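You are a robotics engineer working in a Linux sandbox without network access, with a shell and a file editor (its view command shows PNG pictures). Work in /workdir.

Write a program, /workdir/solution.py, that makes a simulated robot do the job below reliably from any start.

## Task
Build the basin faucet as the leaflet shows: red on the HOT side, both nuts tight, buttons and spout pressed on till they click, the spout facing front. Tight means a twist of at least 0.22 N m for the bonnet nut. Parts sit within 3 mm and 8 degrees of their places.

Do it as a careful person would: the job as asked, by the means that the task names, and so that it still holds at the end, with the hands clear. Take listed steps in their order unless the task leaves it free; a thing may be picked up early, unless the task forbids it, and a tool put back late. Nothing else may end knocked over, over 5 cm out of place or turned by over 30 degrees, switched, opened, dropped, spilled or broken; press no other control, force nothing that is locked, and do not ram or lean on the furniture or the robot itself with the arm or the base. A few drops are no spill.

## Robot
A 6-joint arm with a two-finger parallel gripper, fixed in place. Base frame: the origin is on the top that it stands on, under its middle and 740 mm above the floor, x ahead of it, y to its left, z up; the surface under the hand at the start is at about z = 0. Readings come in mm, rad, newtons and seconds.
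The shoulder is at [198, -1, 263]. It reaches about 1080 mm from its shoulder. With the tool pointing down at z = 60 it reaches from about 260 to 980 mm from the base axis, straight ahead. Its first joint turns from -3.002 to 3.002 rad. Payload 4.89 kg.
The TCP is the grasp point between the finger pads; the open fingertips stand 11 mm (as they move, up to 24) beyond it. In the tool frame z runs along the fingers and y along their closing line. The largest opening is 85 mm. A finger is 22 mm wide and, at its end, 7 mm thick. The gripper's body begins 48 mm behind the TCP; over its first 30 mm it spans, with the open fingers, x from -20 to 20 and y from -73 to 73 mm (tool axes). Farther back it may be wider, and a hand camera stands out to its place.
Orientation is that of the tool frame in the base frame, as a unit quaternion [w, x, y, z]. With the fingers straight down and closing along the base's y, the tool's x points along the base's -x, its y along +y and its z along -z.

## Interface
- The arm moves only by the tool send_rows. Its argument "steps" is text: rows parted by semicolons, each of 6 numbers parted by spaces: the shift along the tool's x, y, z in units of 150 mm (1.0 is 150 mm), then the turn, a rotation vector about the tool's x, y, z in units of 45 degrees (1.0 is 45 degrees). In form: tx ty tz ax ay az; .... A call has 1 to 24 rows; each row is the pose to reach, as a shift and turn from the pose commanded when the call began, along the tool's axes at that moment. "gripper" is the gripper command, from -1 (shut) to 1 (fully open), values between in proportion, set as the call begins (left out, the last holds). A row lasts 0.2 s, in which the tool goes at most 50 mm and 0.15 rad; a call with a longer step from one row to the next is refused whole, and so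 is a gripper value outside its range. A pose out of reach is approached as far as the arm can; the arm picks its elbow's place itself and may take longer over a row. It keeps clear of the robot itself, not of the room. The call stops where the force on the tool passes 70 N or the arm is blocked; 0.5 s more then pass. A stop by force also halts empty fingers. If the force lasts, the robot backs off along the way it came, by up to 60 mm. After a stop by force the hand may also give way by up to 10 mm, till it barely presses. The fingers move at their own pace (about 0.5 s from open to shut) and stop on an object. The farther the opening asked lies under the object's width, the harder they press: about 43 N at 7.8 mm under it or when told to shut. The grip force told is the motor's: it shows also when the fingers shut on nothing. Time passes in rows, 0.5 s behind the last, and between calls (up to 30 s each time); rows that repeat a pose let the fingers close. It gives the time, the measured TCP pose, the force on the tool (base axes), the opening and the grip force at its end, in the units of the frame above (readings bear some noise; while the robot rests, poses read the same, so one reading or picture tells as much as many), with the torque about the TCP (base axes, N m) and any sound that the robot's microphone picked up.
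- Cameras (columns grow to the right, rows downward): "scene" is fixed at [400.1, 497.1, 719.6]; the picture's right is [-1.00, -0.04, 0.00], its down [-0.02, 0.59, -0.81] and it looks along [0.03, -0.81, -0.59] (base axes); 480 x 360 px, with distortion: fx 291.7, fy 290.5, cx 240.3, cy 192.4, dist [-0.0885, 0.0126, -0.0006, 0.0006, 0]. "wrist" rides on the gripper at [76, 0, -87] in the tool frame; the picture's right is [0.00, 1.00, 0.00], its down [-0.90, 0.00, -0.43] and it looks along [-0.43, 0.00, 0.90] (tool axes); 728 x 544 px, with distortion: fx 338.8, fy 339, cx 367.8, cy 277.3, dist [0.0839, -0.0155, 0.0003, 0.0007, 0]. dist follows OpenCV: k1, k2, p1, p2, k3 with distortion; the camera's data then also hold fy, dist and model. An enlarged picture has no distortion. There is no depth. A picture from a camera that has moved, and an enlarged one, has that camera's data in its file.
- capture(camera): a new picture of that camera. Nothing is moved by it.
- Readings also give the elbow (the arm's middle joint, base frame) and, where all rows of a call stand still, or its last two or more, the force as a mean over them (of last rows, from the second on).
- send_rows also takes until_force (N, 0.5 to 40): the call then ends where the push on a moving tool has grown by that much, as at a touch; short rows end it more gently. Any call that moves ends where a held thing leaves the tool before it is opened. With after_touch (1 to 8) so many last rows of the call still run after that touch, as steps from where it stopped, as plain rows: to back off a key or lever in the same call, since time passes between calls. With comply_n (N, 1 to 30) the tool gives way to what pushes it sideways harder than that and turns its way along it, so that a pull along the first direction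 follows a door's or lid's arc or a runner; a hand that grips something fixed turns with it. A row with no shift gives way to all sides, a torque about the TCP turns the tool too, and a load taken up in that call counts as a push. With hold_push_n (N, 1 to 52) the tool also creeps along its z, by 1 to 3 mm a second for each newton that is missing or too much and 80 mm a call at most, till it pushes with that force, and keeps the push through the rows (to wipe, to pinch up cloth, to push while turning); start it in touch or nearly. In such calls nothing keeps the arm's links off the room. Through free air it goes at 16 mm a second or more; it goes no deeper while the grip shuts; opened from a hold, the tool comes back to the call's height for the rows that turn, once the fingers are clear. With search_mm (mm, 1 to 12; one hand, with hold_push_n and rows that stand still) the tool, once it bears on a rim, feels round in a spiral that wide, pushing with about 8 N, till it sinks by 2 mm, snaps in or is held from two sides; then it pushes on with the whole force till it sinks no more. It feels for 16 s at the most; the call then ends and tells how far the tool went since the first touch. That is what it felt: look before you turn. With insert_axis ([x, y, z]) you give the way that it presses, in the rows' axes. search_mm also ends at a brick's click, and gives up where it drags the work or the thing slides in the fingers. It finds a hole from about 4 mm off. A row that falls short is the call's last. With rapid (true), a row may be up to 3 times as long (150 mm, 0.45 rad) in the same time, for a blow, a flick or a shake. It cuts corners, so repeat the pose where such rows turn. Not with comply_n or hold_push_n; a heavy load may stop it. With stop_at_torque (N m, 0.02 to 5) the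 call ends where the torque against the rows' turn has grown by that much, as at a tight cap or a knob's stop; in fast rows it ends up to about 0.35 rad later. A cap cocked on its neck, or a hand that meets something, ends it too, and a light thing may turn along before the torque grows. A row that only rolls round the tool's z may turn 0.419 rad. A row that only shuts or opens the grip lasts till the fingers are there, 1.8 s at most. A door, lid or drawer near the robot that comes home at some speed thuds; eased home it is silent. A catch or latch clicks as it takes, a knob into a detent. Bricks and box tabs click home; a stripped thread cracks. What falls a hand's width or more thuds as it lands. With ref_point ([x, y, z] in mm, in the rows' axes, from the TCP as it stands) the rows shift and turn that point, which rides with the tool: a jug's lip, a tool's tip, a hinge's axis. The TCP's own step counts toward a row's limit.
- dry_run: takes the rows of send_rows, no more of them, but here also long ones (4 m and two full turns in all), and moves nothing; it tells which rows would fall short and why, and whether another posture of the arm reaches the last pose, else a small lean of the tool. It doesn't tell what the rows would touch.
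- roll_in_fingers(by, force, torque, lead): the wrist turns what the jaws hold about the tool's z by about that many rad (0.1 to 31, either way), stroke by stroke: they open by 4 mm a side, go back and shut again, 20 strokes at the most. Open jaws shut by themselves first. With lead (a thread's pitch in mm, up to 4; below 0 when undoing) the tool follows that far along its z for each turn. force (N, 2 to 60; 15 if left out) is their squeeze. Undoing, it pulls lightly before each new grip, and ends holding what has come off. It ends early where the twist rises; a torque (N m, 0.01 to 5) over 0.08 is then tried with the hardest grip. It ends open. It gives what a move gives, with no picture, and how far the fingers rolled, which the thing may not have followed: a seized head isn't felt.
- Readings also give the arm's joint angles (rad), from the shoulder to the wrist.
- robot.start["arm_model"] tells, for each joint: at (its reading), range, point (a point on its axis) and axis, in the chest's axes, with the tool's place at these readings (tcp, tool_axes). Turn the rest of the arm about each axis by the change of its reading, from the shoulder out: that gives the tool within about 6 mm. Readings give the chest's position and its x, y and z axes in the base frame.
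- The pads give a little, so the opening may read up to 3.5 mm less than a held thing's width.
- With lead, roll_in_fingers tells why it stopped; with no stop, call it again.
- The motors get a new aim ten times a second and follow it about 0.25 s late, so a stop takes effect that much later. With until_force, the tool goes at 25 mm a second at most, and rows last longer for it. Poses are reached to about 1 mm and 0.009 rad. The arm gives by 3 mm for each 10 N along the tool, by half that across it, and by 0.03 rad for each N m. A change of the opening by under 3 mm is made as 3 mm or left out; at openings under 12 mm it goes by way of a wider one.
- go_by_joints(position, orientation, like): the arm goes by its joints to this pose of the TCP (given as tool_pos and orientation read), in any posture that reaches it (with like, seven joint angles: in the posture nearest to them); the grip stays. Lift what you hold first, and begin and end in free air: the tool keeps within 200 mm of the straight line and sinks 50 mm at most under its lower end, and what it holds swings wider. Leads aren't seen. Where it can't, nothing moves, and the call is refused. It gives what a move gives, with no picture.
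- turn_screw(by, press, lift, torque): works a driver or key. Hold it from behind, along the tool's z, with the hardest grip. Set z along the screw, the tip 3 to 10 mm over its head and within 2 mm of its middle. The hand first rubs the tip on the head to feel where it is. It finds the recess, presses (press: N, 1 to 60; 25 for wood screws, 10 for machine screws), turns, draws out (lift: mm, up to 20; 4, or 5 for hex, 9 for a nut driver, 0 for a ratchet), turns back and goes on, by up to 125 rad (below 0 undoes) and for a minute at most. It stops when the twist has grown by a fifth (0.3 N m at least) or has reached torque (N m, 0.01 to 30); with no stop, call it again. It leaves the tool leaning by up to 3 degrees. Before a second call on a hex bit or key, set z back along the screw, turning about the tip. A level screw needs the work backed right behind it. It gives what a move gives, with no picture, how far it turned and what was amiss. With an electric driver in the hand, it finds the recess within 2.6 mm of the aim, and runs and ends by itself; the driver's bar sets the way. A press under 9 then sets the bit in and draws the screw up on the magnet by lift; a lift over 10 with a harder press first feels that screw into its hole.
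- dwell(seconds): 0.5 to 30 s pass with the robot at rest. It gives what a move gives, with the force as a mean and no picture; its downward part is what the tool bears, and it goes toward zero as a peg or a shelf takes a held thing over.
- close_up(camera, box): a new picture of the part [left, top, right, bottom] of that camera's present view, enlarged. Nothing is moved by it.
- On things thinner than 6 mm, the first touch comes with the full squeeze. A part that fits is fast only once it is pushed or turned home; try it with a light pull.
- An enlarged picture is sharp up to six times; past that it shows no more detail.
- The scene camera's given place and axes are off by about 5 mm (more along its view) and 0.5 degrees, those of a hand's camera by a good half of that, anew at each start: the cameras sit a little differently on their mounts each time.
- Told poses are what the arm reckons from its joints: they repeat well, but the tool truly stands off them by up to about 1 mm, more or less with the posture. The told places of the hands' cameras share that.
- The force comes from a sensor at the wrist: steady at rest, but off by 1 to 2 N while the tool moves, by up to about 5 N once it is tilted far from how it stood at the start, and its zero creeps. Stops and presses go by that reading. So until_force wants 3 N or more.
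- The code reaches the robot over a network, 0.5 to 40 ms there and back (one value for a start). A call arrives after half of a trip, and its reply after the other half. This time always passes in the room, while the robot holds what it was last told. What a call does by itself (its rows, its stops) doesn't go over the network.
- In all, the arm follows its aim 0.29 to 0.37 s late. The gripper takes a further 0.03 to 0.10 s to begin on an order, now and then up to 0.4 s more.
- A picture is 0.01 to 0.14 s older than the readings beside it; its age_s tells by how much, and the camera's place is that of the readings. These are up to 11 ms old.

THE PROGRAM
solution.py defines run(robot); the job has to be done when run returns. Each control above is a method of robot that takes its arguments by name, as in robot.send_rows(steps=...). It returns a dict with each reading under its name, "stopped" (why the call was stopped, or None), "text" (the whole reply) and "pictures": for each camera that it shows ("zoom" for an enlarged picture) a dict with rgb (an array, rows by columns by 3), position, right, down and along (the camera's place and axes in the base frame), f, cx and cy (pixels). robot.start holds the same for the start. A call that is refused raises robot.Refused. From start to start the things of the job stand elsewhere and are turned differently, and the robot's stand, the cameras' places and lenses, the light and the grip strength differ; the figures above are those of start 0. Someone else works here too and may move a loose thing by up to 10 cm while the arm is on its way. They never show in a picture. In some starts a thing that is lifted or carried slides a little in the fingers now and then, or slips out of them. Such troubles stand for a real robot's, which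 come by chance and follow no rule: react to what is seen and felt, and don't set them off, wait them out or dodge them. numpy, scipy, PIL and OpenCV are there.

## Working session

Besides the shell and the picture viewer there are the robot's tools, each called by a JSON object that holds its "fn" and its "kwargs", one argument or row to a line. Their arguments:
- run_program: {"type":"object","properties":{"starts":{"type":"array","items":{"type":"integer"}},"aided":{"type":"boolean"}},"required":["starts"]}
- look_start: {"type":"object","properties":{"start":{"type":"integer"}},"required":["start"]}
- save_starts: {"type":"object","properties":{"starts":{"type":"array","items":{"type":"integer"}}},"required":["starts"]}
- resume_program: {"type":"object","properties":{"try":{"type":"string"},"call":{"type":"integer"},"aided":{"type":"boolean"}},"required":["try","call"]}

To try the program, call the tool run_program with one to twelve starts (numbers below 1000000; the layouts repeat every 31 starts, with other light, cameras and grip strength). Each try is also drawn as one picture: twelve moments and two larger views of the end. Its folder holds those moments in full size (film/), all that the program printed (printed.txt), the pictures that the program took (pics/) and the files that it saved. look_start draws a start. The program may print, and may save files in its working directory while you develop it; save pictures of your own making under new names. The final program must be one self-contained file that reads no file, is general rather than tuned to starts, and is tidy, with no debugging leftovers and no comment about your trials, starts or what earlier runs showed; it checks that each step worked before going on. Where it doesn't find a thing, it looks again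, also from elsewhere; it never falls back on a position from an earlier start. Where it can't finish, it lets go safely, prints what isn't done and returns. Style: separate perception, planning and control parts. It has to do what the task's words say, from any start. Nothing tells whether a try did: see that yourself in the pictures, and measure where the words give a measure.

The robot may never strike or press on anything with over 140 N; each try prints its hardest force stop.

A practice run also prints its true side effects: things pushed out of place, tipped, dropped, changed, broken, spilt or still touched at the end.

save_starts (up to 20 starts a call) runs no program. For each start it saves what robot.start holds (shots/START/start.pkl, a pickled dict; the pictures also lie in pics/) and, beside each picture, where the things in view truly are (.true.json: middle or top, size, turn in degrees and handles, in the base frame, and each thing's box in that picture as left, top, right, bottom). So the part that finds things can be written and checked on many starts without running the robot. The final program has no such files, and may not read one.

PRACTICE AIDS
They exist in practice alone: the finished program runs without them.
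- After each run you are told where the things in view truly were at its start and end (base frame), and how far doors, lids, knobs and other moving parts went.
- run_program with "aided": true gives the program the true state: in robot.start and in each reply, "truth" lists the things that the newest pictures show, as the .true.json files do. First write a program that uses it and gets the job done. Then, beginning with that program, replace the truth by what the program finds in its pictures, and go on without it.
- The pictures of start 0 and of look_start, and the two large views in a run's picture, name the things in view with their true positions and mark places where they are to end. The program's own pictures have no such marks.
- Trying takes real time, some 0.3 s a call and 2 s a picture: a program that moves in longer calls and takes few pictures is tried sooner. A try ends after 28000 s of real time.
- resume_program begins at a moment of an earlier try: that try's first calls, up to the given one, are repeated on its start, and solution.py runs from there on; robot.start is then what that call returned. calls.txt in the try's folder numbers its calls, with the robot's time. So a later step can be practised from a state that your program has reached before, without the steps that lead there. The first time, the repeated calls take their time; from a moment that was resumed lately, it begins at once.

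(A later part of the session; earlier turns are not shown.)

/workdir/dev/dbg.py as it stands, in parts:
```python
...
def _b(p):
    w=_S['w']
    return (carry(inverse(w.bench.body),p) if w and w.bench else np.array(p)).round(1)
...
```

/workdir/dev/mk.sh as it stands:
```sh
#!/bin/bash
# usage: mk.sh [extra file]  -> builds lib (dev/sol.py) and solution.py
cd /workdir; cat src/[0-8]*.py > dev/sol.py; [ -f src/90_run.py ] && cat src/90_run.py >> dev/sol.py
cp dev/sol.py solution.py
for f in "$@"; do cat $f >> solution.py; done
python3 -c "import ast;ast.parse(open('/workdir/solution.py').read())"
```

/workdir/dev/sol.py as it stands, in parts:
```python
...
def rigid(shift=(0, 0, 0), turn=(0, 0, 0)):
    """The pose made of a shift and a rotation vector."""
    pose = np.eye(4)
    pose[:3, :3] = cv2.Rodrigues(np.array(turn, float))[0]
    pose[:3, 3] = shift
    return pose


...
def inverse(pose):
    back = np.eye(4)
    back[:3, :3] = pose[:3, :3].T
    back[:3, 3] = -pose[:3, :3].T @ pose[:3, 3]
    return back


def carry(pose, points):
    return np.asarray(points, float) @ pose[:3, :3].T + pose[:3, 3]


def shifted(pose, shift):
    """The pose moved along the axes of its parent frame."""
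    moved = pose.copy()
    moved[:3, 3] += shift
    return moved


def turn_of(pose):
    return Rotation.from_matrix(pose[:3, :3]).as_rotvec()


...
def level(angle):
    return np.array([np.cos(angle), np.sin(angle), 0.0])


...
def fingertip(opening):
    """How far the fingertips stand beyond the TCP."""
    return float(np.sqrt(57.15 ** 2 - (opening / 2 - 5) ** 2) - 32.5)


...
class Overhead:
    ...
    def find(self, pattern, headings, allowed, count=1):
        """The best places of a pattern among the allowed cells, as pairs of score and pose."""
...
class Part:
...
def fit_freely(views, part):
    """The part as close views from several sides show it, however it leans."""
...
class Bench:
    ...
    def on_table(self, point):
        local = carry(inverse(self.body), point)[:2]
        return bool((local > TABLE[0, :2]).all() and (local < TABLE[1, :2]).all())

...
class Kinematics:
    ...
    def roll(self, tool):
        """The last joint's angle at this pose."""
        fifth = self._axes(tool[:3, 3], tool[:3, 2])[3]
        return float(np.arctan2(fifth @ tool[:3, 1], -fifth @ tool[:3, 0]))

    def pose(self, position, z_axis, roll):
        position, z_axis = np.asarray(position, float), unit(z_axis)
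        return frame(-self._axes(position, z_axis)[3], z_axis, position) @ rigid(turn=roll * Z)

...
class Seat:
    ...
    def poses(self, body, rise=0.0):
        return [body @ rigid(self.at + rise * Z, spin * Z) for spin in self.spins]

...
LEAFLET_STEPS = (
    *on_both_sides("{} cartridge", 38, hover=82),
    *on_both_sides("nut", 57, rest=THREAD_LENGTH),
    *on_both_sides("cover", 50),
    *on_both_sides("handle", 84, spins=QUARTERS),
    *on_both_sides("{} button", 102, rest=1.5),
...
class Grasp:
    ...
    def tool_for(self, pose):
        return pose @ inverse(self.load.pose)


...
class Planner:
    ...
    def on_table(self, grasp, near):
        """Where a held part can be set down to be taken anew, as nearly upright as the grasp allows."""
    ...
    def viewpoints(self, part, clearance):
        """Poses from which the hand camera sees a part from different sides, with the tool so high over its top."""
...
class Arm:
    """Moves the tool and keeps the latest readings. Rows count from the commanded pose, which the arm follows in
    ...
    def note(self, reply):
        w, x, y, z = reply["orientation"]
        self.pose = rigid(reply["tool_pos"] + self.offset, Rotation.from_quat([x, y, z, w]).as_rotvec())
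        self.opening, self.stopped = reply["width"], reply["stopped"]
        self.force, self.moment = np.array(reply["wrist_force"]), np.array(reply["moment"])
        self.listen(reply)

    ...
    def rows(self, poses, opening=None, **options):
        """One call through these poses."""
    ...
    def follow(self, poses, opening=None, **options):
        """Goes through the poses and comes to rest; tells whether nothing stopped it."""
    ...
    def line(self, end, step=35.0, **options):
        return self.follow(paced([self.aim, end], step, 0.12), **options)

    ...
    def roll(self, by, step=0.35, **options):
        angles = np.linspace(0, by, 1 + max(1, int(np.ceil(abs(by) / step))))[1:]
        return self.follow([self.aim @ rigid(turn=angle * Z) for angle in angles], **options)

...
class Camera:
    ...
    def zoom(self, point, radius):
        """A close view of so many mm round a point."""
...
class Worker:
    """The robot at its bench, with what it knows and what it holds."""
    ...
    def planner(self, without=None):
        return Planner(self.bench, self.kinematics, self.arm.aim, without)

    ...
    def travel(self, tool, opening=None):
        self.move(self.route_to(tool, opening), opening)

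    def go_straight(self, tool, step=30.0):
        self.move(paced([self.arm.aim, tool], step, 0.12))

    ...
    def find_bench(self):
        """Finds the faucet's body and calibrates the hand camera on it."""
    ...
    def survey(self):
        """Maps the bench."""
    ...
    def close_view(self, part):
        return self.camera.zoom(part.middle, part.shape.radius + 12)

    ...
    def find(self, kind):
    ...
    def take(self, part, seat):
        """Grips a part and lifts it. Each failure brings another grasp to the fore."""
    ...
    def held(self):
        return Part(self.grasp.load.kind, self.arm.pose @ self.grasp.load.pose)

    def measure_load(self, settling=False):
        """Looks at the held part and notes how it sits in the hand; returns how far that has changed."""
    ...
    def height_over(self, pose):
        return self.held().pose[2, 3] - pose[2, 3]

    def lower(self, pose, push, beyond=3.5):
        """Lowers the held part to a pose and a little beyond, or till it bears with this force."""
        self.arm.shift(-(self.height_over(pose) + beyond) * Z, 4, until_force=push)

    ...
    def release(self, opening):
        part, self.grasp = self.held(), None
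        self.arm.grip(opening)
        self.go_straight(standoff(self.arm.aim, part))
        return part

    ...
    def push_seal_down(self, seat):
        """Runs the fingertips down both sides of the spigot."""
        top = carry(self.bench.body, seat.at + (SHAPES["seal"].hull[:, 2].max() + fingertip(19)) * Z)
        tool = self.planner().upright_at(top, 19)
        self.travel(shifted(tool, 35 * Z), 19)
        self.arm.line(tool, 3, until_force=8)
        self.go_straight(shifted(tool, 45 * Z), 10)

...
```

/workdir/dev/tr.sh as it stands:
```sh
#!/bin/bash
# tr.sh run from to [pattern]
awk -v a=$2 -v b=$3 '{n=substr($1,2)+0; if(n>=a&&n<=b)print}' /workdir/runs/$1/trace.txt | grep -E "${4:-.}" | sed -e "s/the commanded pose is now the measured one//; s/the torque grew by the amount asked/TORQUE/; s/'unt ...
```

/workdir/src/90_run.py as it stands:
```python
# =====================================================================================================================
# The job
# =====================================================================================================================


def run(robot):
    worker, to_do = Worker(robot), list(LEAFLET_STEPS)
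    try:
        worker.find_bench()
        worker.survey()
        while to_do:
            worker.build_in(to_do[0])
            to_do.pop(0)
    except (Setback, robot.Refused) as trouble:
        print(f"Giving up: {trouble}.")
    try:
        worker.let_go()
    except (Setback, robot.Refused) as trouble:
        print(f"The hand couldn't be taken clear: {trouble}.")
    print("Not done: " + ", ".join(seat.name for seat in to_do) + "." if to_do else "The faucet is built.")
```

```bash
cd /workdir && cat > dev/q1.py <<'E'

def run(robot):
    np.set_printoptions(suppress=True,precision=2,linewidth=200)
    arm=Arm(robot); f=open('q.txt','w')
    def send(rows,**k):
        r=robot.send_rows(steps='; '.join(' '.join(f'{v:.6f}' for v in (*np.array(x[:3])/150,*np.array(x[3:])/45)) for x in rows),**k); arm.note(r); return arm.pose
    p0=send([[0,0,30,0,0,0]]*2); cum=np.zeros(6)
    def test(name,rows,n):
        nonlocal cum
        print(name,file=f)
        for i in range(n):
            rr=rows(i); p=send(rr); cum=cum+np.array(rr[-1]); d=inverse(p0)@p
            print(cum,d[:3,3],np.degrees(turn_of(d)),'err',d[:3,3]-cum[:3],file=f)
    test('x .25',lambda i:[[.25,0,0,0,0,0]]*2,10)
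    test('x .25 y .15 z 4',lambda i:[[.25,.15,4,0,0,0]]*2,10)
    test('back and forth',lambda i:[[5,5,0,0,0,0],[.3,-.2,0,0,0,0],[.3,-.2,0,0,0,0]],8)
    test('long',lambda i:[[30.3*(-1)**i+.2,20.3*(-1)**i+.15,0,0,0,0]]*2,8)
    test('slow z',lambda i:[[.3,.2,k*(-1)**i,0,0,0] for k in (3,6,9,12,12)],8)
    f.close()
E
dev/mk.sh dev/q1.py
```

```text
(no output)
```

{"fn": "run_program", "kwargs": {
  "starts": [7],
  "aided": true
}}

```text
start 7: the program ran to its end; ended at 51 s after 45 calls; force stops 0; side effects: none; picture: runs/020_start7/film.png
truly, at the start (base frame, mm): valve cartridge middle [813.0, -169.0, 37.0], turned -164.0 degrees; trim cover middle [518.0, -86.0, 17.0], turned 45.0 degrees; cross handle middle [253.0, -316.0, 9.0], turned -171.0 degrees; valve cartridge middle [835.0, -439.0, 37.0], turned -3.0 degrees; trim cover middle [343.0, -266.0, 17.0], turned 129.0 degrees; cross handle middle [278.0, -141.0, 9.0], turned -83.0 degrees; spout seal middle [881.0, 14.0, 5.0], turned 174.0 degrees; lift rod middle [725.0, -292.0, 63.0], turned 156.0 degrees; bonnet nut middle [689.0, -26.0, 7.0], turned -7.0 degrees; index button middle [420.0, -276.0, 8.0], turned 106.0 degrees; bonnet nut middle [731.0, -109.0, 7.0], turned -131.0 degrees; index button middle [478.0, -250.0, 8.0], turned -161.0 degrees; swan spout middle [659.0, -308.0, 98.0], turned -24.0 degrees; valve rack middle [749.0, -302.0, 22.0], turned 156.0 degrees; leaflet middle [526.0, -504.0, 133.0], turned 179.0 degrees
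truly, at the end (base frame, mm): valve cartridge middle [813.0, -169.0, 37.0], turned -164.0 degrees; trim cover middle [518.0, -86.0, 17.0], turned 45.0 degrees; cross handle middle [253.0, -316.0, 9.0], turned -171.0 degrees; valve cartridge middle [835.0, -439.0, 37.0], turned -3.0 degrees; trim cover middle [343.0, -266.0, 17.0], turned 129.0 degrees; cross handle middle [278.0, -141.0, 9.0], turned -83.0 degrees; spout seal middle [881.0, 14.0, 5.0], turned 174.0 degrees; lift rod middle [725.0, -292.0, 63.0], turned 156.0 degrees; bonnet nut middle [689.0, -26.0, 7.0], turned -7.0 degrees; index button middle [420.0, -276.0, 8.0], turned 106.0 degrees; bonnet nut middle [731.0, -109.0, 7.0], turned -131.0 degrees; index button middle [478.0, -250.0, 8.0], turned -161.0 degrees; swan spout middle [659.0, -308.0, 98.0], turned -24.0 degrees; valve rack middle [749.0, -302.0, 22.0], turned 156.0 degrees; leaflet middle [526.0, -504.0, 133.0], turned 179.0 degrees
```

```bash
cd /workdir && sed -e 's/  */ /g' runs/020_start7/q.txt
```

```text
x .25
[0.25 0. 0. 0. 0. 0. ] [ 0. 0. -0.2] [0. 0. 0.] err [-0.25 0. -0.2 ]
[0.5 0. 0. 0. 0. 0. ] [ 0. 0. -0.2] [0. 0. 0.] err [-0.5 0. -0.2]
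[0.75 0. 0. 0. 0. 0. ] [1.3 0.2 0. ] [0. 0. 0.] err [0.55 0.2 0. ]
[1. 0. 0. 0. 0. 0.] [1.3 0.2 0.1] [0. 0. 0.] err [0.3 0.2 0.1]
[1.25 0. 0. 0. 0. 0. ] [1.3 0.2 0.1] [0. 0. 0.] err [0.05 0.2 0.1 ]
[1.5 0. 0. 0. 0. 0. ] [1.3 0.2 0.1] [0. 0. 0.] err [-0.2 0.2 0.1]
[1.75 0. 0. 0. 0. 0. ] [1.3 0.2 0.1] [0. 0. 0.] err [-0.45 0.2 0.1 ]
[2. 0. 0. 0. 0. 0.] [ 2.8 0.3 -0.1] [0. 0. 0.] err [ 0.8 0.3 -0.1]
[2.25 0. 0. 0. 0. 0. ] [ 2.8 0.3 -0.1] [0. 0. 0.] err [ 0.55 0.3 -0.1 ]
[2.5 0. 0. 0. 0. 0. ] [ 2.8 0.3 -0.1] [0. 0. 0.] err [ 0.3 0.3 -0.1]
x .25 y .15 z 4
[2.75 0.15 4. 0. 0. 0. ] [2.8 0.2 3.9] [0. 0. 0.] err [ 0.05 0.05 -0.1 ]
[3. 0.3 8. 0. 0. 0. ] [4.3 0.1 8.2] [0. 0. 0.] err [ 1.3 -0.2 0.2]
[ 3.25 0.45 12. 0. 0. 0. ] [ 4.1 0.2 11.4] [0. 0. 0.] err [ 0.85 -0.25 -0.6 ]
[ 3.5 0.6 16. 0. 0. 0. ] [ 4.1 0.2 15.5] [0. 0. 0.] err [ 0.6 -0.4 -0.5]
[ 3.75 0.75 20. 0. 0. 0. ] [ 4.1 0.2 19.7] [0. 0. 0.] err [ 0.35 -0.55 -0.3 ]
[ 4. 0.9 24. 0. 0. 0. ] [ 5. 1.1 23.9] [0. 0. 0.] err [ 1. 0.2 -0.1]
[ 4.25 1.05 28. 0. 0. 0. ] [ 4.9 1. 27.9] [0. 0. 0.] err [ 0.65 -0.05 -0.1 ]
[ 4.5 1.2 32. 0. 0. 0. ] [ 5. 1. 32.] [0. 0. 0.] err [ 0.5 -0.2 0. ]
[ 4.75 1.35 36. 0. 0. 0. ] [ 5.9 0.6 36.1] [0. 0. 0.] err [ 1.15 -0.75 0.1 ]
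[ 5. 1.5 40. 0. 0. 0. ] [ 6.2 1.3 40.3] [0. 0. 0.] err [ 1.2 -0.2 0.3]
back and forth
[ 5.3 1.3 40. 0. 0. 0. ] [ 6.2 1.3 40.3] [0. 0. 0.] err [ 0.9 -0. 0.3]
[ 5.6 1.1 40. 0. 0. 0. ] [ 6.9 0.6 40.2] [0. 0. 0.] err [ 1.3 -0.5 0.2]
[ 5.9 0.9 40. 0. 0. 0. ] [ 6.7 0.3 40.2] [0. 0. 0.] err [ 0.8 -0.6 0.2]
[ 6.2 0.7 40. 0. 0. 0. ] [ 6.9 0.6 40.1] [0. 0. 0.] err [ 0.7 -0.1 0.1]
[ 6.5 0.5 40. 0. 0. 0. ] [ 7.9 0.3 40. ] [0. 0. 0.] err [ 1.4 -0.2 0. ]
[ 6.8 0.3 40. 0. 0. 0. ] [ 7.6 0. 40. ] [0. 0. 0.] err [ 0.8 -0.3 0. ]
[ 7.1 0.1 40. 0. 0. 0. ] [ 8.5 -0.3 40.2] [0. 0. 0.] err [ 1.4 -0.4 0.2]
[ 7.4 -0.1 40. 0. 0. 0. ] [ 8.5 -0.3 40.2] [0. 0. 0.] err [ 1.1 -0.2 0.2]
long
[37.9 20.35 40. 0. 0. 0. ] [38.6 19.8 39.7] [0. 0. 0.] err [ 0.7 -0.55 -0.3 ]
[ 7.8 0.2 40. 0. 0. 0. ] [ 8. -0.2 40.4] [0. 0.11 0. ] err [ 0.2 -0.4 0.4]
[38.3 20.65 40. 0. 0. 0. ] [39.6 19.9 39.7] [0. 0. 0.] err [ 1.3 -0.75 -0.3 ]
[ 8.2 0.5 40. 0. 0. 0. ] [ 9.3 0.5 40.3] [0. 0. 0.] err [1.1 0. 0.3]
[38.7 20.95 40. 0. 0. 0. ] [39.6 20.3 40.2] [0. 0. 0.] err [ 0.9 -0.65 0.2 ]
[ 8.6 0.8 40. 0. 0. 0. ] [ 9.7 0.7 40.2] [0. 0. 0.] err [ 1.1 -0.1 0.2]
[39.1 21.25 40. 0. 0. 0. ] [40.2 20.7 40.1] [0. 0. 0.] err [ 1.1 -0.55 0.1 ]
[ 9. 1.1 40. 0. 0. 0. ] [10. 0.6 39.9] [0. 0. 0.] err [ 1. -0.5 -0.1]
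slow z
[ 9.3 1.3 52. 0. 0. 0. ] [10.4 0.9 51.7] [0. 0. 0.] err [ 1.1 -0.4 -0.3]
[ 9.6 1.5 40. 0. 0. 0. ] [10.7 1.7 39.8] [0. 0. 0.] err [ 1.1 0.2 -0.2]
[ 9.9 1.7 52. 0. 0. 0. ] [10.9 1.8 51.6] [0. 0. 0.] err [ 1. 0.1 -0.4]
[10.2 1.9 40. 0. 0. 0. ] [11.3 1.1 39.6] [0. 0. 0.] err [ 1.1 -0.8 -0.4]
[10.5 2.1 52. 0. 0. 0. ] [11.6 1.2 51.7] [0. 0. 0.] err [ 1.1 -0.9 -0.3]
[10.8 2.3 40. 0. 0. 0. ] [12.1 2. 39.9] [0. 0. 0.] err [ 1.3 -0.3 -0.1]
[11.1 2.5 52. 0. 0. 0. ] [12.2 2. 52. ] [0. 0. 0.] err [ 1.1 -0.5 0. ]
[11.4 2.7 40. 0. 0. 0. ] [12.4 2.1 40.3] [0. 0. 0.] err [ 1. -0.6 0.3]
```

```bash
cd /workdir && for r in 018_start2 018_start26 018_start27 017_start7 017_start10 017_start18; do echo == $r; grep -A7 "bring spout seal.*seat1" runs/$r/trace.txt | cut -c1-170 | grep -E "send|truth" | head -4; done; grep -B3 -A3 -n "021\|17_18" dev/*.py | head -5
```

```text
== 018_start2
[487 742s]    send 19 {'until_force': 5} [ 0.1 -5.8 81.3] j6 -0.983 F [0.3, 0.6, 0.0] Mz 0.04 w 24.8 g 5.6 
[488 743s]    send 1 {'gripper': 0.01} [ 0.1 -5.8 81.3] j6 -0.983 F [0.3, 0.7, 0.2] Mz 0.04 w 43.2 g 0.1 
[491 747s]    truth [('t seal', (-0.5, -6.5), 50.0, 0, 143.0)]
[493 750s]    truth [(' spout', (-210.6, 121.5), 18.0, 3, 0.0)]
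== 018_start26
[566 861s]    send 20 {'until_force': 5} [ 0.1 -5.5 81.2] j6 -0.464 F [-0.7, 0.1, 1.3] Mz 0.02 w 24.5 g 6.3 
[567 862s]    send 1 {'gripper': 0.01} [ 0.1 -5.5 81.2] j6 -0.464 F [-0.7, 0.4, 1.4] Mz 0.02 w 43.2 g 0.1 
[570 865s]    truth [('t seal', (-1.3, -5.7), 50.0, 0, 59.0)]
[572 868s]    truth [(' spout', (-199.6, 89.7), 18.0, 3, -5.0)]
== 018_start27
[360 539s]    send 19 {'until_force': 5} [-0.  -6.5 82.3] j6 0.414 F [0.1, -0.4, 0.0] Mz 0.01 w 24.9 g 4.9 
[361 540s]    send 1 {'gripper': 0.01} [-0.  -6.5 82.2] j6 0.414 F [0.0, -0.4, 0.1] Mz 0.0 w 43.1 g 0.0 
[364 544s]    truth [('t seal', (-0.3, -6.2), 50.0, 0, -129.0)]
[366 547s]    truth [(' spout', (-86.6, 145.1), 18.0, 3, 144.0)]
== 017_start7
[390 590s]    send 19 {'until_force': 5} [ 0.7 -6.2 81.6] j6 -0.305 F [0.5, 0.3, 0.1] Mz -0.02 w 24.0 g 5.5 
[391 591s]    send 1 {'gripper': 0.01} [ 0.7 -6.2 81.6] j6 -0.305 F [0.5, 0.5, 0.1] Mz -0.02 w 42.9 g 0.1 
[393 592s]    truth [('t seal', (-0.6, -5.9), 50.0, 0, -178.0)]
[395 595s]    truth [(' spout', (-109.7, 148.0), 18.0, 3, -24.0)]
== 017_start10
[364 553s]    send 20 {'until_force': 5} [-1.1 -6.5 95.6] j6 -0.717 F [0.1, 0.1, -0.4] Mz 0.0 w 24.5 g 4.5 stopped in row 17: touch
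[365 554s]    send 5 {'until_force': 12} [-1.5 -6.7 82.2] j6 -0.717 F [0.4, -0.4, 0.2] Mz -0.01 w 24.5 g 4.3 
[366 556s]    send 1 {'gripper': 0.01} [-1.4 -6.6 82.2] j6 -0.719 F [0.2, 0.2, -0.2] Mz 0.01 w 42.8 g 0.0 
[368 557s]    truth [('t seal', (0.2, -6.8), 50.0, 0, 166.0)]
== 017_start18
[476 718s]    send 20 {'until_force': 5} [ -0.1  -6.2 101.4] j6 -0.105 F [0.5, -0.8, 0.1] Mz -0.01 w 24.4 g 49.8 stopped in row 16: touch
[477 720s]    send 7 {'until_force': 12} [-0.3 -6.  95.5] j6 -0.105 F [0.2, -0.6, 0.4] Mz 0.0 w 24.4 g 10.9 stopped in row 5: touch
[478 721s]    send 5 {'until_force': 12} [ 0.8 -6.1 84.4] j6 -0.103 F [0.6, -1.9, 8.2] Mz -0.03 w 23.9 g 9.6 
[479 722s]    send 2 {'until_force': 12} [ 0.5 -6.  80.5] j6 -0.103 F [0.1, -1.8, 8.7] Mz 0.0 w 23.9 g 8.8 
```

```bash
cd /workdir && cat > dev/q2.py <<'E'

def _run(robot):
    global SEAL_GRIP
    w=Worker(robot); arm=w.arm; w.find_bench(); w.survey()
    seat=[s for s in LEAFLET_STEPS if s.kind=='seal'][0]; part=w.find('seal')
    def truth():
        w.camera.zoom(carry(w.bench.body,(0,-6,65)),40)
        t=[t for t in _S['truth'] if t['name']=='spout seal']
        return (_b(t[0]['centre']).tolist(),t[0]['foot_top_z'],t[0]['tilt']) if t else None
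    for grip,off in [(g,o) for o in ((0,0),(1.2,0),(0,1.2),(-1.8,0),(0,-1.8),(1.7,1.7)) for g in (24,23)]:
        SEAL_GRIP=grip
        try:
            w.take(part,seat)
            placing=w.planner().placing(w.grasp,seat,part.middle)
            w.travel(w.grasp.tool_for(shifted(placing.pose,40*Z))); w.measure_load()
            tool=w.grasp.tool_for(shifted(placing.pose,28*Z))@rigid((*off,0)); w.go_straight(tool)
            e=(inverse(arm.pose)@w.held().pose)[:3,3]; a=(arm.pose[:3,:3].T@(w.held().pose[:3,3]-placing.pose[:3,3]))[:2]; w0=arm.opening
            w.lower(placing.pose,14,0); h=w.height_over(placing.pose); b=(arm.pose[:3,:3].T@(w.held().pose[:3,3]-placing.pose[:3,3]))[:2]; F=arm.force; w1=arm.opening; st=bool(arm.stopped)
            t1=truth(); w.release(43); t2=truth()
            print(grip,off,'err',a,b,'h',round(h,1),'F',F,'w',w0,w1,st,t1,t2)
            if t2 is None or t2[1][0]>52:
                if t2: w.push_seal_down(seat); t2=truth(); print('  pushed',t2)
                if t2 is None or t2[1][0]>52: break
            part=Part('seal',seat.poses(w.bench.body)[0])
        except Setback as s:
            print('setback',s); break
E
dev/mk.sh dev/dbg.py dev/q2.py
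```

```text
(no output)
```

{"fn": "run_program", "kwargs": {
  "starts": [7,2],
  "aided": true
}}

```text
start 7: the program ran to its end; ended at 126 s after 88 calls; force stops 0; side effects: none; picture: runs/021_start7/film.png
truly, at the start (base frame, mm): valve cartridge middle [813.0, -169.0, 37.0], turned -164.0 degrees; trim cover middle [518.0, -86.0, 17.0], turned 45.0 degrees; cross handle middle [253.0, -316.0, 9.0], turned -171.0 degrees; valve cartridge middle [835.0, -439.0, 37.0], turned -3.0 degrees; trim cover middle [343.0, -266.0, 17.0], turned 129.0 degrees; cross handle middle [278.0, -141.0, 9.0], turned -83.0 degrees; spout seal middle [881.0, 14.0, 5.0], turned 174.0 degrees; lift rod middle [725.0, -292.0, 63.0], turned 156.0 degrees; bonnet nut middle [689.0, -26.0, 7.0], turned -7.0 degrees; index button middle [420.0, -276.0, 8.0], turned 106.0 degrees; bonnet nut middle [731.0, -109.0, 7.0], turned -131.0 degrees; index button middle [478.0, -250.0, 8.0], turned -161.0 degrees; swan spout middle [659.0, -308.0, 98.0], turned -24.0 degrees; valve rack middle [749.0, -302.0, 22.0], turned 156.0 degrees; leaflet middle [526.0, -504.0, 133.0], turned 179.0 degrees
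truly, at the end (base frame, mm): valve cartridge middle [813.0, -169.0, 37.0], turned -164.0 degrees; trim cover middle [518.0, -86.0, 17.0], turned 45.0 degrees; cross handle middle [253.0, -316.0, 9.0], turned -171.0 degrees; valve cartridge middle [835.0, -439.0, 37.0], turned -3.0 degrees; trim cover middle [343.0, -266.0, 17.0], turned 129.0 degrees; cross handle middle [278.0, -141.0, 9.0], turned -83.0 degrees; spout seal middle [550.0, -153.0, 77.0], turned 90.0 degrees; lift rod middle [725.0, -292.0, 63.0], turned 156.0 degrees; bonnet nut middle [689.0, -26.0, 7.0], turned -7.0 degrees; index button middle [420.0, -276.0, 8.0], turned 106.0 degrees; bonnet nut middle [731.0, -109.0, 7.0], turned -131.0 degrees; swan spout middle [659.0, -308.0, 98.0], turned -24.0 degrees; valve rack middle [749.0, -302.0, 22.0], turned 156.0 degrees; leaflet middle [526.0, -504.0, 133.0], turned 179.0 degrees
24 (0, 0) err [0.29 0.06] [-0.04 -0.02] h -0.3 F [-0.4 -1.  -0.8] w 24.3 25.0 False ([-0.6, -5.8, 58.0], [52.0, 64.0], 5) ([-0.6, -5.8, 55.0], [50.0, 59.0], 0)
23 (0, 0) err [0.63 0.4 ] [-0.09  0.21] h 0.3 F [ 0.  -1.   0.3] w 24.3 24.3 False ([-0.6, -5.8, 60.0], [55.0, 64.0], 0) ([-0.6, -5.8, 55.0], [50.0, 59.0], 0)
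24 (1.2, 0) err [ 1.29 -0.13] [ 1.06 -0.25] h 1.0 F [1.1 0.7 1.6] w 24.3 24.0 False ([-0.6, -6.8, 77.0], [68.0, 86.0], 19) ([-0.6, -6.8, 77.0], [68.0, 86.0], 19)
  pushed ([-0.6, -6.8, 77.0], [69.0, 85.0], 17)

start 2: the program ran to its end; ended at 88 s after 46 calls; force stops 0; side effects: none; picture: runs/021_start2/film.png
truly, at the start (base frame, mm): valve cartridge middle [807.0, -462.0, 37.0], turned 107.0 degrees; trim cover middle [413.0, -365.0, 17.0], turned -43.0 degrees; cross handle middle [483.0, -117.0, 9.0], turned 107.0 degrees; valve cartridge middle [889.0, -398.0, 37.0], turned -178.0 degrees; trim cover middle [581.0, -381.0, 17.0], turned 95.0 degrees; cross handle middle [203.0, -339.0, 9.0], turned 174.0 degrees; spout seal middle [701.0, -391.0, 5.0], turned -141.0 degrees; lift rod middle [814.0, -340.0, 63.0], turned 180.0 degrees; bonnet nut middle [692.0, -139.0, 7.0], turned 178.0 degrees; index button middle [325.0, -324.0, 8.0], turned 162.0 degrees; bonnet nut middle [785.0, -265.0, 7.0], turned -166.0 degrees; index button middle [262.0, -293.0, 8.0], turned 175.0 degrees; swan spout middle [760.0, -382.0, 98.0], turned 0.0 degrees; leaflet middle [485.0, -592.0, 133.0], turned -176.0 degrees
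truly, at the end (base frame, mm): valve cartridge middle [807.0, -462.0, 37.0], turned 107.0 degrees; trim cover middle [413.0, -365.0, 17.0], turned -43.0 degrees; cross handle middle [483.0, -117.0, 9.0], turned 107.0 degrees; valve cartridge middle [889.0, -398.0, 37.0], turned -178.0 degrees; trim cover middle [581.0, -381.0, 17.0], turned 95.0 degrees; cross handle middle [203.0, -339.0, 9.0], turned 174.0 degrees; lift rod middle [814.0, -340.0, 63.0], turned 180.0 degrees; bonnet nut middle [692.0, -139.0, 7.0], turned 178.0 degrees; index button middle [325.0, -324.0, 8.0], turned 162.0 degrees; bonnet nut middle [785.0, -265.0, 7.0], turned -166.0 degrees; index button middle [262.0, -293.0, 8.0], turned 175.0 degrees; swan spout middle [760.0, -382.0, 98.0], turned 0.0 degrees; valve rack middle [840.0, -340.0, 22.0], turned 180.0 degrees; leaflet middle [485.0, -592.0, 133.0], turned -176.0 degrees
24 (0, 0) err [-5.91 -0.02] [-0.41 -0.07] h 0.2 F [-0.7 -0.3  0.6] w 24.5 24.5 False ([-40.1, -239.7, 5.3], [0.0, 9.0], 0) ([-40.1, -239.7, 5.3], [0.0, 9.0], 0)
setback the seal is no longer where it was
```

```bash
cd /workdir && cat > dev/q2.py <<'E'

def _run(robot):
    global SEAL_GRIP
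    w=Worker(robot); arm=w.arm; w.find_bench(); w.survey()
    seat=[s for s in LEAFLET_STEPS if s.kind=='seal'][0]; part=w.find('seal')
    def truth():
        w.camera.zoom(carry(w.bench.body,(0,-6,65)),40)
        t=[t for t in _S['truth'] if t['name']=='spout seal']
        return (t[0]['foot_top_z'],t[0]['tilt']) if t else None
    def push(roll,z):
        tool=w.kinematics.pose(carry(w.bench.body,(0,-6,z+fingertip(18))),-Z,roll)
        w.go_straight(shifted(arm.aim,(135-arm.aim[2,3])*Z)); arm.grip(18); arm.roll(roll-w.kinematics.roll(arm.aim)); w.go_straight(shifted(tool,(120-tool[2,3])*Z))
        arm.line(tool,3,until_force=15); s=(round(arm.pose[2,3]-fingertip(18),1),round(arm.force[2],1)); w.go_straight(shifted(tool,(135-tool[2,3])*Z)); arm.grip(45); return s
    for grip,wig,off in [(g,v,o) for o in ((1.2,0),(0,1.2),(-1.8,0),(0,-1.8),(1.7,1.7)) for g,v in ((23,0),(23,1),(24,1))]:
        SEAL_GRIP=grip
        try:
            w.take(part,seat)
            placing=w.planner().placing(w.grasp,seat,part.middle)
            w.travel(w.grasp.tool_for(shifted(placing.pose,40*Z))); w.measure_load()
            tool=w.grasp.tool_for(shifted(placing.pose,24*Z))@rigid((*off,0)); w.go_straight(tool)
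            a=(arm.pose[:3,:3].T@(w.held().pose[:3,3]-placing.pose[:3,3]))[:2]; w0=arm.opening
            if wig: arm.follow([shifted(tool,1.2*level(k*np.pi/3)-(1+k/4)*Z) for k in range(23)]+[shifted(tool,-7*Z)])
            w.lower(placing.pose,14,0); h=w.height_over(placing.pose); F=arm.force; w1=arm.opening; st=bool(arm.stopped)
            t1=truth(); w.release(43); t2=truth()
            print(grip,wig,off,'err',a,'h',round(h,1),'w',w0,w1,st,t1,t2)
            r=w.kinematics.roll(arm.aim)
            for d,z in ((np.pi/2,76),(0,76),(np.pi/4,76),(0,59)):
                if t2 and t2[0][0]>52:
                    s=push(r-d*np.sign(r),z); t2=truth(); print('  pushed',round(d,1),s,t2)
            if t2 is None or t2[0][0]>52: break
            part=Part('seal',seat.poses(w.bench.body)[0])
        except Setback as s:
            print('setback',s); break
E
dev/mk.sh dev/dbg.py dev/q2.py
```

```text
(no output)
```

{"fn": "run_program", "kwargs": {
  "starts": [7,4],
  "aided": true
}}

```text
start 7: the program ran to its end; ended at 279 s after 217 calls; force stops 0; side effects: none; picture: runs/022_start7/film.png
truly, at the start (base frame, mm): valve cartridge middle [813.0, -169.0, 37.0], turned -164.0 degrees; trim cover middle [518.0, -86.0, 17.0], turned 45.0 degrees; cross handle middle [253.0, -316.0, 9.0], turned -171.0 degrees; valve cartridge middle [835.0, -439.0, 37.0], turned -3.0 degrees; trim cover middle [343.0, -266.0, 17.0], turned 129.0 degrees; cross handle middle [278.0, -141.0, 9.0], turned -83.0 degrees; spout seal middle [881.0, 14.0, 5.0], turned 174.0 degrees; lift rod middle [725.0, -292.0, 63.0], turned 156.0 degrees; bonnet nut middle [689.0, -26.0, 7.0], turned -7.0 degrees; index button middle [420.0, -276.0, 8.0],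 turned 106.0 degrees; bonnet nut middle [731.0, -109.0, 7.0], turned -131.0 degrees; index button middle [478.0, -250.0, 8.0], turned -161.0 degrees; swan spout middle [659.0, -308.0, 98.0], turned -24.0 degrees; valve rack middle [749.0, -302.0, 22.0], turned 156.0 degrees; leaflet middle [526.0, -504.0, 133.0], turned 179.0 degrees
truly, at the end (base frame, mm): valve cartridge middle [813.0, -169.0, 37.0], turned -164.0 degrees; trim cover middle [518.0, -86.0, 17.0], turned 45.0 degrees; cross handle middle [253.0, -316.0, 9.0], turned -171.0 degrees; valve cartridge middle [835.0, -439.0, 37.0], turned -3.0 degrees; trim cover middle [343.0, -266.0, 17.0], turned 129.0 degrees; cross handle middle [278.0, -141.0, 9.0], turned -83.0 degrees; spout seal middle [551.0, -154.0, 77.0], turned 88.0 degrees; lift rod middle [725.0, -292.0, 63.0], turned 156.0 degrees; bonnet nut middle [689.0, -26.0, 7.0], turned -7.0 degrees; bonnet nut middle [731.0, -109.0, 7.0], turned -131.0 degrees; index button middle [478.0, -250.0, 8.0], turned -161.0 degrees; swan spout middle [659.0, -308.0, 98.0], turned -24.0 degrees; valve rack middle [749.0, -302.0, 22.0], turned 156.0 degrees; leaflet middle [526.0, -504.0, 133.0], turned 179.0 degrees
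23 0 (1.2, 0) err [ 1.06 -0.38] h 0.3 w 23.7 24.3 False ([62.0, 75.0], 6) ([50.0, 59.0], 0)
23 1 (1.2, 0) err [ 1.02 -0.27] h -0.5 w 24.3 24.0 False ([56.0, 68.0], 6) ([50.0, 59.0], 0)
24 1 (1.2, 0) err [ 1.16 -0.24] h 2.7 w 25.0 25.0 False ([68.0, 86.0], 15) ([68.0, 86.0], 15)
  pushed 1.6 (np.float64(75.6), np.float64(0.3)) ([50.0, 59.0], 0)
23 0 (0, 1.2) err [0.35 1.08] h 8.3 w 24.0 24.0 True ([69.0, 87.0], 16) ([68.0, 83.0], 12)
  pushed 1.6 (np.float64(77.6), np.float64(1.7)) ([67.0, 81.0], 9)
  pushed 0 (np.float64(76.4), np.float64(0.4)) ([50.0, 59.0], 0)
23 1 (0, 1.2) err [0.08 0.5 ] h 0.3 w 25.0 25.0 False ([55.0, 66.0], 5) ([50.0, 59.0], 0)
24 1 (0, 1.2) err [0.36 1.52] h -0.1 w 24.0 25.0 False ([67.0, 87.0], 23) ([67.0, 87.0], 23)
  pushed 1.6 (np.float64(82.8), np.float64(1.8)) ([68.0, 87.0], 23)
  pushed 0 (np.float64(79.0), np.float64(10.2)) ([68.0, 87.0], 22)
  pushed 0.8 (np.float64(81.7), np.float64(1.9)) ([68.0, 86.0], 18)
  pushed 0 (np.float64(78.9), np.float64(2.2)) ([68.0, 86.0], 18)

start 4: the program ran to its end; ended at 186 s after 132 calls; force stops 0; side effects: none; picture: runs/022_start4/film.png
truly, at the start (base frame, mm): valve cartridge middle [601.0, -350.0, 37.0], turned 47.0 degrees; trim cover middle [513.0, -423.0, 17.0], turned 150.0 degrees; cross handle middle [398.0, -419.0, 9.0], turned 87.0 degrees; valve cartridge middle [603.0, -106.0, 37.0], turned -141.0 degrees; trim cover middle [469.0, -334.0, 17.0], turned 37.0 degrees; cross handle middle [195.0, -240.0, 9.0], turned -84.0 degrees; spout seal middle [847.0, -213.0, 5.0], turned -27.0 degrees; lift rod middle [781.0, -336.0, 63.0], turned 179.0 degrees; bonnet nut middle [760.0, -219.0, 7.0], turned 28.0 degrees; index button middle [208.0, -442.0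, 8.0], turned 130.0 degrees; bonnet nut middle [793.0, -103.0, 7.0], turned -2.0 degrees; index button middle [388.0, -282.0, 8.0], turned -8.0 degrees; swan spout middle [726.0, -376.0, 98.0], turned -2.0 degrees; leaflet middle [576.0, -596.0, 133.0], turned 178.0 degrees
truly, at the end (base frame, mm): valve cartridge middle [601.0, -350.0, 37.0], turned 47.0 degrees; trim cover middle [513.0, -423.0, 17.0], turned 150.0 degrees; cross handle middle [398.0, -419.0, 9.0], turned 87.0 degrees; trim cover middle [469.0, -334.0, 17.0], turned 37.0 degrees; cross handle middle [195.0, -240.0, 9.0], turned -84.0 degrees; spout seal middle [551.0, -253.0, 77.0], turned -76.0 degrees; lift rod middle [781.0, -336.0, 63.0], turned 179.0 degrees; bonnet nut middle [760.0, -219.0, 7.0], turned 28.0 degrees; index button middle [208.0, -442.0, 8.0], turned 130.0 degrees; bonnet nut middle [793.0, -103.0, 7.0], turned -2.0 degrees; index button middle [388.0, -282.0, 8.0], turned -8.0 degrees; swan spout middle [726.0, -376.0, 98.0], turned -2.0 degrees; valve rack middle [807.0, -336.0, 22.0], turned 179.0 degrees; leaflet middle [576.0, -596.0, 133.0], turned 178.0 degrees
23 0 (1.2, 0) err [ 1.55 -0.1 ] h 1.8 w 23.5 24.0 False ([67.0, 88.0], 26) ([67.0, 88.0], 26)
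  pushed 1.6 (np.float64(78.2), np.float64(6.4)) ([67.0, 88.0], 24)
  pushed 0 (np.float64(82.4), np.float64(2.5)) ([67.0, 87.0], 24)
  pushed 0.8 (np.float64(80.6), np.float64(1.2)) ([68.0, 84.0], 14)
  pushed 0 (np.float64(59.2), np.float64(0.3)) ([50.0, 59.0], 0)
23 1 (1.2, 0) err [ 0.98 -0.07] h 14.1 w 24.8 24.8 True ([69.0, 90.0], 21) ([66.0, 89.0], 25)
  pushed 1.6 (np.float64(79.3), np.float64(5.7)) ([66.0, 89.0], 25)
  pushed 0 (np.float64(83.0), np.float64(1.9)) ([66.0, 89.0], 24)
  pushed 0.8 (np.float64(79.5), np.float64(10.4)) ([66.0, 89.0], 25)
  pushed 0 (np.float64(83.1), np.float64(2.2)) ([66.0, 88.0], 24)
```

```bash
cd /workdir && cat > dev/q2.py <<'E'

def _run(robot):
    global SEAL_GRIP
    w=Worker(robot); arm=w.arm; w.find_bench(); w.survey()
    seat=[s for s in LEAFLET_STEPS if s.kind=='seal'][0]
    def truth():
        w.camera.zoom(carry(w.bench.body,(0,-6,65)),40)
        t=[t for t in _S['truth'] if t['name']=='spout seal']
        return (t[0]['foot_top_z'],t[0]['tilt']) if t else None
    def look(part):
        views=[]
        for tool in w.planner(part).viewpoints(part,60)[:3]:
            w.travel(tool,60); views.append(w.close_view(part))
        seen=fit_freely(views,part); print('   multi',(seen.pose[:3,3]-part.pose[:3,3]).round(2),round(seen.score,2),round(np.degrees(seen.lean),1))
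        part.pose=rigid(seen.pose[:3,3]); return part
    part=look(w.find('seal'))
    for grip,wig,off in [(g,v,o) for o in ((1.2,0),(0,1.2),(-1.7,0),(0,-1.7),(1.4,1.4)) for g,v in ((23,1),(22,1),(24,1))]:
        SEAL_GRIP=grip
        try:
            w.take(part,seat)
            placing=w.planner().placing(w.grasp,seat,part.middle)
            w.travel(w.grasp.tool_for(shifted(placing.pose,40*Z))); w.measure_load()
            tool=w.grasp.tool_for(shifted(placing.pose,24*Z))@rigid((*off,0)); w.go_straight(tool)
            a=(arm.pose[:3,:3].T@(w.held().pose[:3,3]-placing.pose[:3,3]))[:2]; w0=arm.opening
            arm.follow([shifted(tool,-(0.5+k/6)*Z)@rigid(turn=0.4*np.sin(k*np.pi/4)*Z) for k in range(47)]+[shifted(tool,-9*Z)])
            t0=truth()
            if t0[1]>12 or t0[0][0]>73:
                print(grip,wig,off,'err',a,'w',w0,arm.opening,'CAUGHT',t0)
                w.go_straight(shifted(tool,20*Z),5); pl=w.planner().on_table(w.grasp,w.held().middle); w.travel(w.grasp.tool_for(shifted(pl.pose,20*Z))); w.lower(pl.pose,4,0); w.release(43)
                w.bench.loose.append(Part('seal',pl.pose,0.35)); part=look(w.find('seal')); continue
            w.lower(placing.pose,14,0); h=w.height_over(placing.pose); F=arm.force; w1=arm.opening; st=bool(arm.stopped)
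            w.release(43); t2=truth()
            print(grip,wig,off,'err',a,'h',round(h,1),'w',w0,w1,st,t0,t2)
            if t2[0][0]>52: w.push_seal_down(seat); t2=truth(); print('  pushed',t2)
            if t2 is None or t2[0][0]>52: break
            part=Part('seal',seat.poses(w.bench.body)[0])
        except Setback as s:
            print('setback',s); break
E
dev/mk.sh dev/dbg.py dev/q2.py
```

```text
(no output)
```

{"fn": "run_program", "kwargs": {
  "starts": [7,4],
  "aided": true
}}

```text
start 7: the program ran to its end; ended at 72 s after 36 calls; force stops 0; side effects: none; picture: runs/023_start7/film.png
truly, at the start (base frame, mm): valve cartridge middle [813.0, -169.0, 37.0], turned -164.0 degrees; trim cover middle [518.0, -86.0, 17.0], turned 45.0 degrees; cross handle middle [253.0, -316.0, 9.0], turned -171.0 degrees; valve cartridge middle [835.0, -439.0, 37.0], turned -3.0 degrees; trim cover middle [343.0, -266.0, 17.0], turned 129.0 degrees; cross handle middle [278.0, -141.0, 9.0], turned -83.0 degrees; spout seal middle [881.0, 14.0, 5.0], turned 174.0 degrees; lift rod middle [725.0, -292.0, 63.0], turned 156.0 degrees; bonnet nut middle [689.0, -26.0, 7.0], turned -7.0 degrees; index button middle [420.0, -276.0, 8.0], turned 106.0 degrees; bonnet nut middle [731.0, -109.0, 7.0], turned -131.0 degrees; index button middle [478.0, -250.0, 8.0], turned -161.0 degrees; swan spout middle [659.0, -308.0, 98.0], turned -24.0 degrees; valve rack middle [749.0, -302.0, 22.0], turned 156.0 degrees; leaflet middle [526.0, -504.0, 133.0], turned 179.0 degrees
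truly, at the end (base frame, mm): valve cartridge middle [813.0, -169.0, 37.0], turned -164.0 degrees; trim cover middle [518.0, -86.0, 17.0], turned 45.0 degrees; cross handle middle [253.0, -316.0, 9.0], turned -171.0 degrees; valve cartridge middle [835.0, -439.0, 37.0], turned -3.0 degrees; trim cover middle [343.0, -266.0, 17.0], turned 129.0 degrees; cross handle middle [278.0, -141.0, 9.0], turned -83.0 degrees; spout seal middle [915.0, 4.0, 5.0], turned 177.0 degrees; bonnet nut middle [689.0, -26.0, 7.0], turned -7.0 degrees; bonnet nut middle [731.0, -109.0, 7.0], turned -131.0 degrees; swan spout middle [659.0, -308.0, 98.0], turned -24.0 degrees; valve rack middle [749.0, -302.0, 22.0], turned 156.0 degrees
   multi [-0.39  0.24  1.44] 0.87 0.8
setback the seal is no longer where it was

start 4: the program ran to its end; ended at 103 s after 55 calls; force stops 0; side effects: none; picture: runs/023_start4/film.png
truly, at the start (base frame, mm): valve cartridge middle [601.0, -350.0, 37.0], turned 47.0 degrees; trim cover middle [513.0, -423.0, 17.0], turned 150.0 degrees; cross handle middle [398.0, -419.0, 9.0], turned 87.0 degrees; valve cartridge middle [603.0, -106.0, 37.0], turned -141.0 degrees; trim cover middle [469.0, -334.0, 17.0], turned 37.0 degrees; cross handle middle [195.0, -240.0, 9.0], turned -84.0 degrees; spout seal middle [847.0, -213.0, 5.0], turned -27.0 degrees; lift rod middle [781.0, -336.0, 63.0], turned 179.0 degrees; bonnet nut middle [760.0, -219.0, 7.0], turned 28.0 degrees; index button middle [208.0, -442.0, 8.0], turned 130.0 degrees; bonnet nut middle [793.0, -103.0, 7.0], turned -2.0 degrees; index button middle [388.0, -282.0, 8.0], turned -8.0 degrees; swan spout middle [726.0, -376.0, 98.0], turned -2.0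 degrees; leaflet middle [576.0, -596.0, 133.0], turned 178.0 degrees
truly, at the end (base frame, mm): valve cartridge middle [601.0, -350.0, 37.0], turned 47.0 degrees; trim cover middle [513.0, -423.0, 17.0], turned 150.0 degrees; cross handle middle [398.0, -419.0, 9.0], turned 87.0 degrees; valve cartridge middle [603.0, -106.0, 37.0], turned -141.0 degrees; trim cover middle [469.0, -334.0, 17.0], turned 37.0 degrees; cross handle middle [195.0, -240.0, 9.0], turned -84.0 degrees; spout seal middle [848.0, -213.0, 5.0], turned -29.0 degrees; lift rod middle [781.0, -336.0, 63.0], turned 179.0 degrees; bonnet nut middle [760.0, -219.0, 7.0], turned 28.0 degrees; index button middle [208.0, -442.0, 8.0], turned 130.0 degrees; bonnet nut middle [793.0, -103.0, 7.0], turned -2.0 degrees; index button middle [388.0, -282.0, 8.0], turned -8.0 degrees; swan spout middle [726.0, -376.0, 98.0], turned -2.0 degrees; valve rack middle [807.0, -336.0, 22.0], turned 179.0 degrees; leaflet middle [576.0, -596.0, 133.0], turned 178.0 degrees
   multi [-0.48  0.43  1.45] 0.98 0.3
23 1 (1.2, 0) err [ 0.57 -0.14] h -0.4 w 23.2 23.2 False ([0.0, 9.0], 0) ([0.0, 9.0], 0)
setback the seal is no longer where it was
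```

```bash
cd /workdir && W=200 dev/tr.sh 023_start4 22 60 | grep -v bench; grep -h "fit_freely" runs/018*/trace.txt | grep -v "spout\|rod" | cut -c1-120 | head -30
```

```text
[23 42s] part_on_rack -> spout@[-176.9 72.4 22.2] lean3.6 q0.49 (5.2s)
[23 42s] part_on_rack -> rod@[-232.3 74. 3.8] lean2.8 q0.54 
[25 62s] truth [('t seal', (-297.6, -47.0), 0.0, 0, -27.0)]
[26 62s] truth [('t seal', (-297.6, -47.0), 0.0, 0, -27.0)]
[26 62s] pinpoint -> seal@[-297.9 -46.7 0.1] lean0.0 q0.99 
[28 64s] truth [('t seal', (-297.6, -47.0), 0.0, 0, -27.0)]
[30 67s] truth [('t seal', (-297.6, -47.0), 0.0, 0, -27.0)]
[32 71s] truth [('t seal', (-297.6, -47.0), 0.0, 0, -27.0)]
[32 71s] fit_freely -> seal@[-297.4 -47.1 1.6] lean0.3 q0.98 
[32 71s] grasps seal@[-297.4 -47.1 1.6] lean0.0 q0.73 spout seal -> [Grasp(c1.1 o43 w25 fit1 tilt0 [ 0. 0. 26.36]), Grasp(c1.1 o43 w25 fit1 tilt0 [ 0. -0. 26.36]), Grasp(c1.1 o43 w25 fit1 tilt0 [ 0. 0
[34 73s] send 2 {g: 0.01} [-297.5 -46.9 60. ] j6 -0.689 F [0.1, 0.1, -0.2] Mz 0.01 w 43.2 g 0.1 
[35 73s] truth [('t seal', (-297.6, -47.0), 0.0, 0, -27.0)]
[35 73s] pinpoint -> seal@[-297.5 -47. 1.6] lean0.0 q0.99 
[36 74s] send 2 [-297.5 -46.9 59.9] j6 -0.691 F [-0.2, 0.2, -0.1] Mz 0.01 w 43.2 g 0.1 
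[37 76s] send 8 {uf: 6} [-297.6 -46.9 28. ] j6 -0.691 F [0.1, 0.3, 0.2] Mz 0.01 w 43.2 g 0.1 
[38 78s] send 1 {g: -0.32} [-297.6 -46.9 28. ] j6 -0.691 F [0.2, 0.3, -0.1] Mz 0.02 w 29.2 g 0.0 
[39 78s] send 1 {g: -0.46} [-297.6 -46.9 28.1] j6 -0.691 F [0.1, 0.2, 0.1] Mz 0.01 w 23.5 g 0.4 
[39 78s] pinch <<run_path>.Arm object at 0x7f49384b7230> 23 -> 23.50 
[40 78s] truth [('t seal', (-297.6, -47.0), 0.0, 0, -28.0)]
[40 78s] fit_in_hand -> seal@[-297.1 -46.7 1.6] lean0.1 q0.82 
[40 78s] measure_load -> 0.67 
[43 84s] fit_in_hand -> seal@[-0.1 -7.9 95. ] lean0.1 q0.12 
[43 84s] fit_slipped -> seal@[ 1.1 -2.7 80.5] lean0.5 q0.25 
[43 84s] measure_load -> 15.75 
[44 85s] send 2 [ -1.1 -9.2 120.7] j6 -2.032 F [0.0, -0.3, 0.3] Mz 0.01 w 23.2 g 0.1 
[47 97s] send 1 [ -0.2 -9.3 111.4] j6 -2.035 F [0.1, -0.2, -0.2] Mz 0.01 w 23.2 g 0.2 
[49 99s] send 5 {uf: 14} [-0.5 -9.3 95.7] j6 -2.035 F [-0.3, -0.2, 0.4] Mz 0.01 w 23.2 g 0.1 
[50 100s] send 1 {g: 0.01} [-0.5 -9.4 95.7] j6 -2.035 F [-0.5, 0.2, 0.4] Mz 0.0 w 43.2 g 0.0 
[51 100s] send 2 [ -0.2 -8.8 113.3] j6 -2.035 F [-0.6, -0.1, -0.8] Mz 0.0 w 43.2 g 0.1 
[52 100s] grasps seal@[ 0. -6. 50.] lean0.0 q1.00 spout seal -> [Grasp(c3.4 o43 w25 fit1 tilt0 [ 0. 0. 26.36]), Grasp(c3.4 o43 w25 fit1 tilt0 [ 0. 0. 26.36]), Grasp(c3.5 o43 w25 fit1 tilt0 [ 0. 0. 26.
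[55 103s] pinpoint -> seal@[ 3.4 -9.8 50. ] lean0.0 q0.32 
[55 103s] SETBACK the seal is no longer where it was
[32 82s] fit_freely  -> red cartridge@[-59.4  58.5   2.5] lean6.4 q0.69 
[111 219s] fit_freely  -> blue cartridge@[ -12.4 -106.5    9.4] lean81.4 q0.77 
[473 721s] fit_freely  -> seal@[-119.1 -199.2    1.4] lean0.1 q0.92 
[51 99s] fit_freely  -> blue cartridge@[-149.6   -0.2    9. ] lean81.6 q0.79 
[67 122s] fit_freely  -> blue cartridge@[-149.6   -0.2    9.1] lean82.0 q0.83 
[88 154s] fit_freely  -> blue cartridge@[-122.  -120.7    8.5] lean81.1 q0.78 
[414 643s] fit_freely  -> blue button@[-16.1 200.5   9.7] lean91.4 q0.73 
[437 677s] fit_freely  -> blue button@[  4.2 159.4  10.2] lean90.9 q0.71 
[458 706s] fit_freely  -> blue button@[  0.3 160.    9.1] lean88.9 q0.65 
[479 736s] fit_freely  -> blue button@[  0.6 159.9   8.8] lean86.5 q0.69 
[501 770s] fit_freely  -> blue button@[  0.9 159.3   9.3] lean91.1 q0.73 
[224 347s] fit_freely  -> cover@[  20.  -130.3    1.2] lean0.4 q0.60 
[247 386s] fit_freely  -> cover@[302.9 -78.    0.8] lean0.5 q0.66 
[266 417s] fit_freely  -> cover@[236.  109.7  34.1] lean179.3 q0.62 
```

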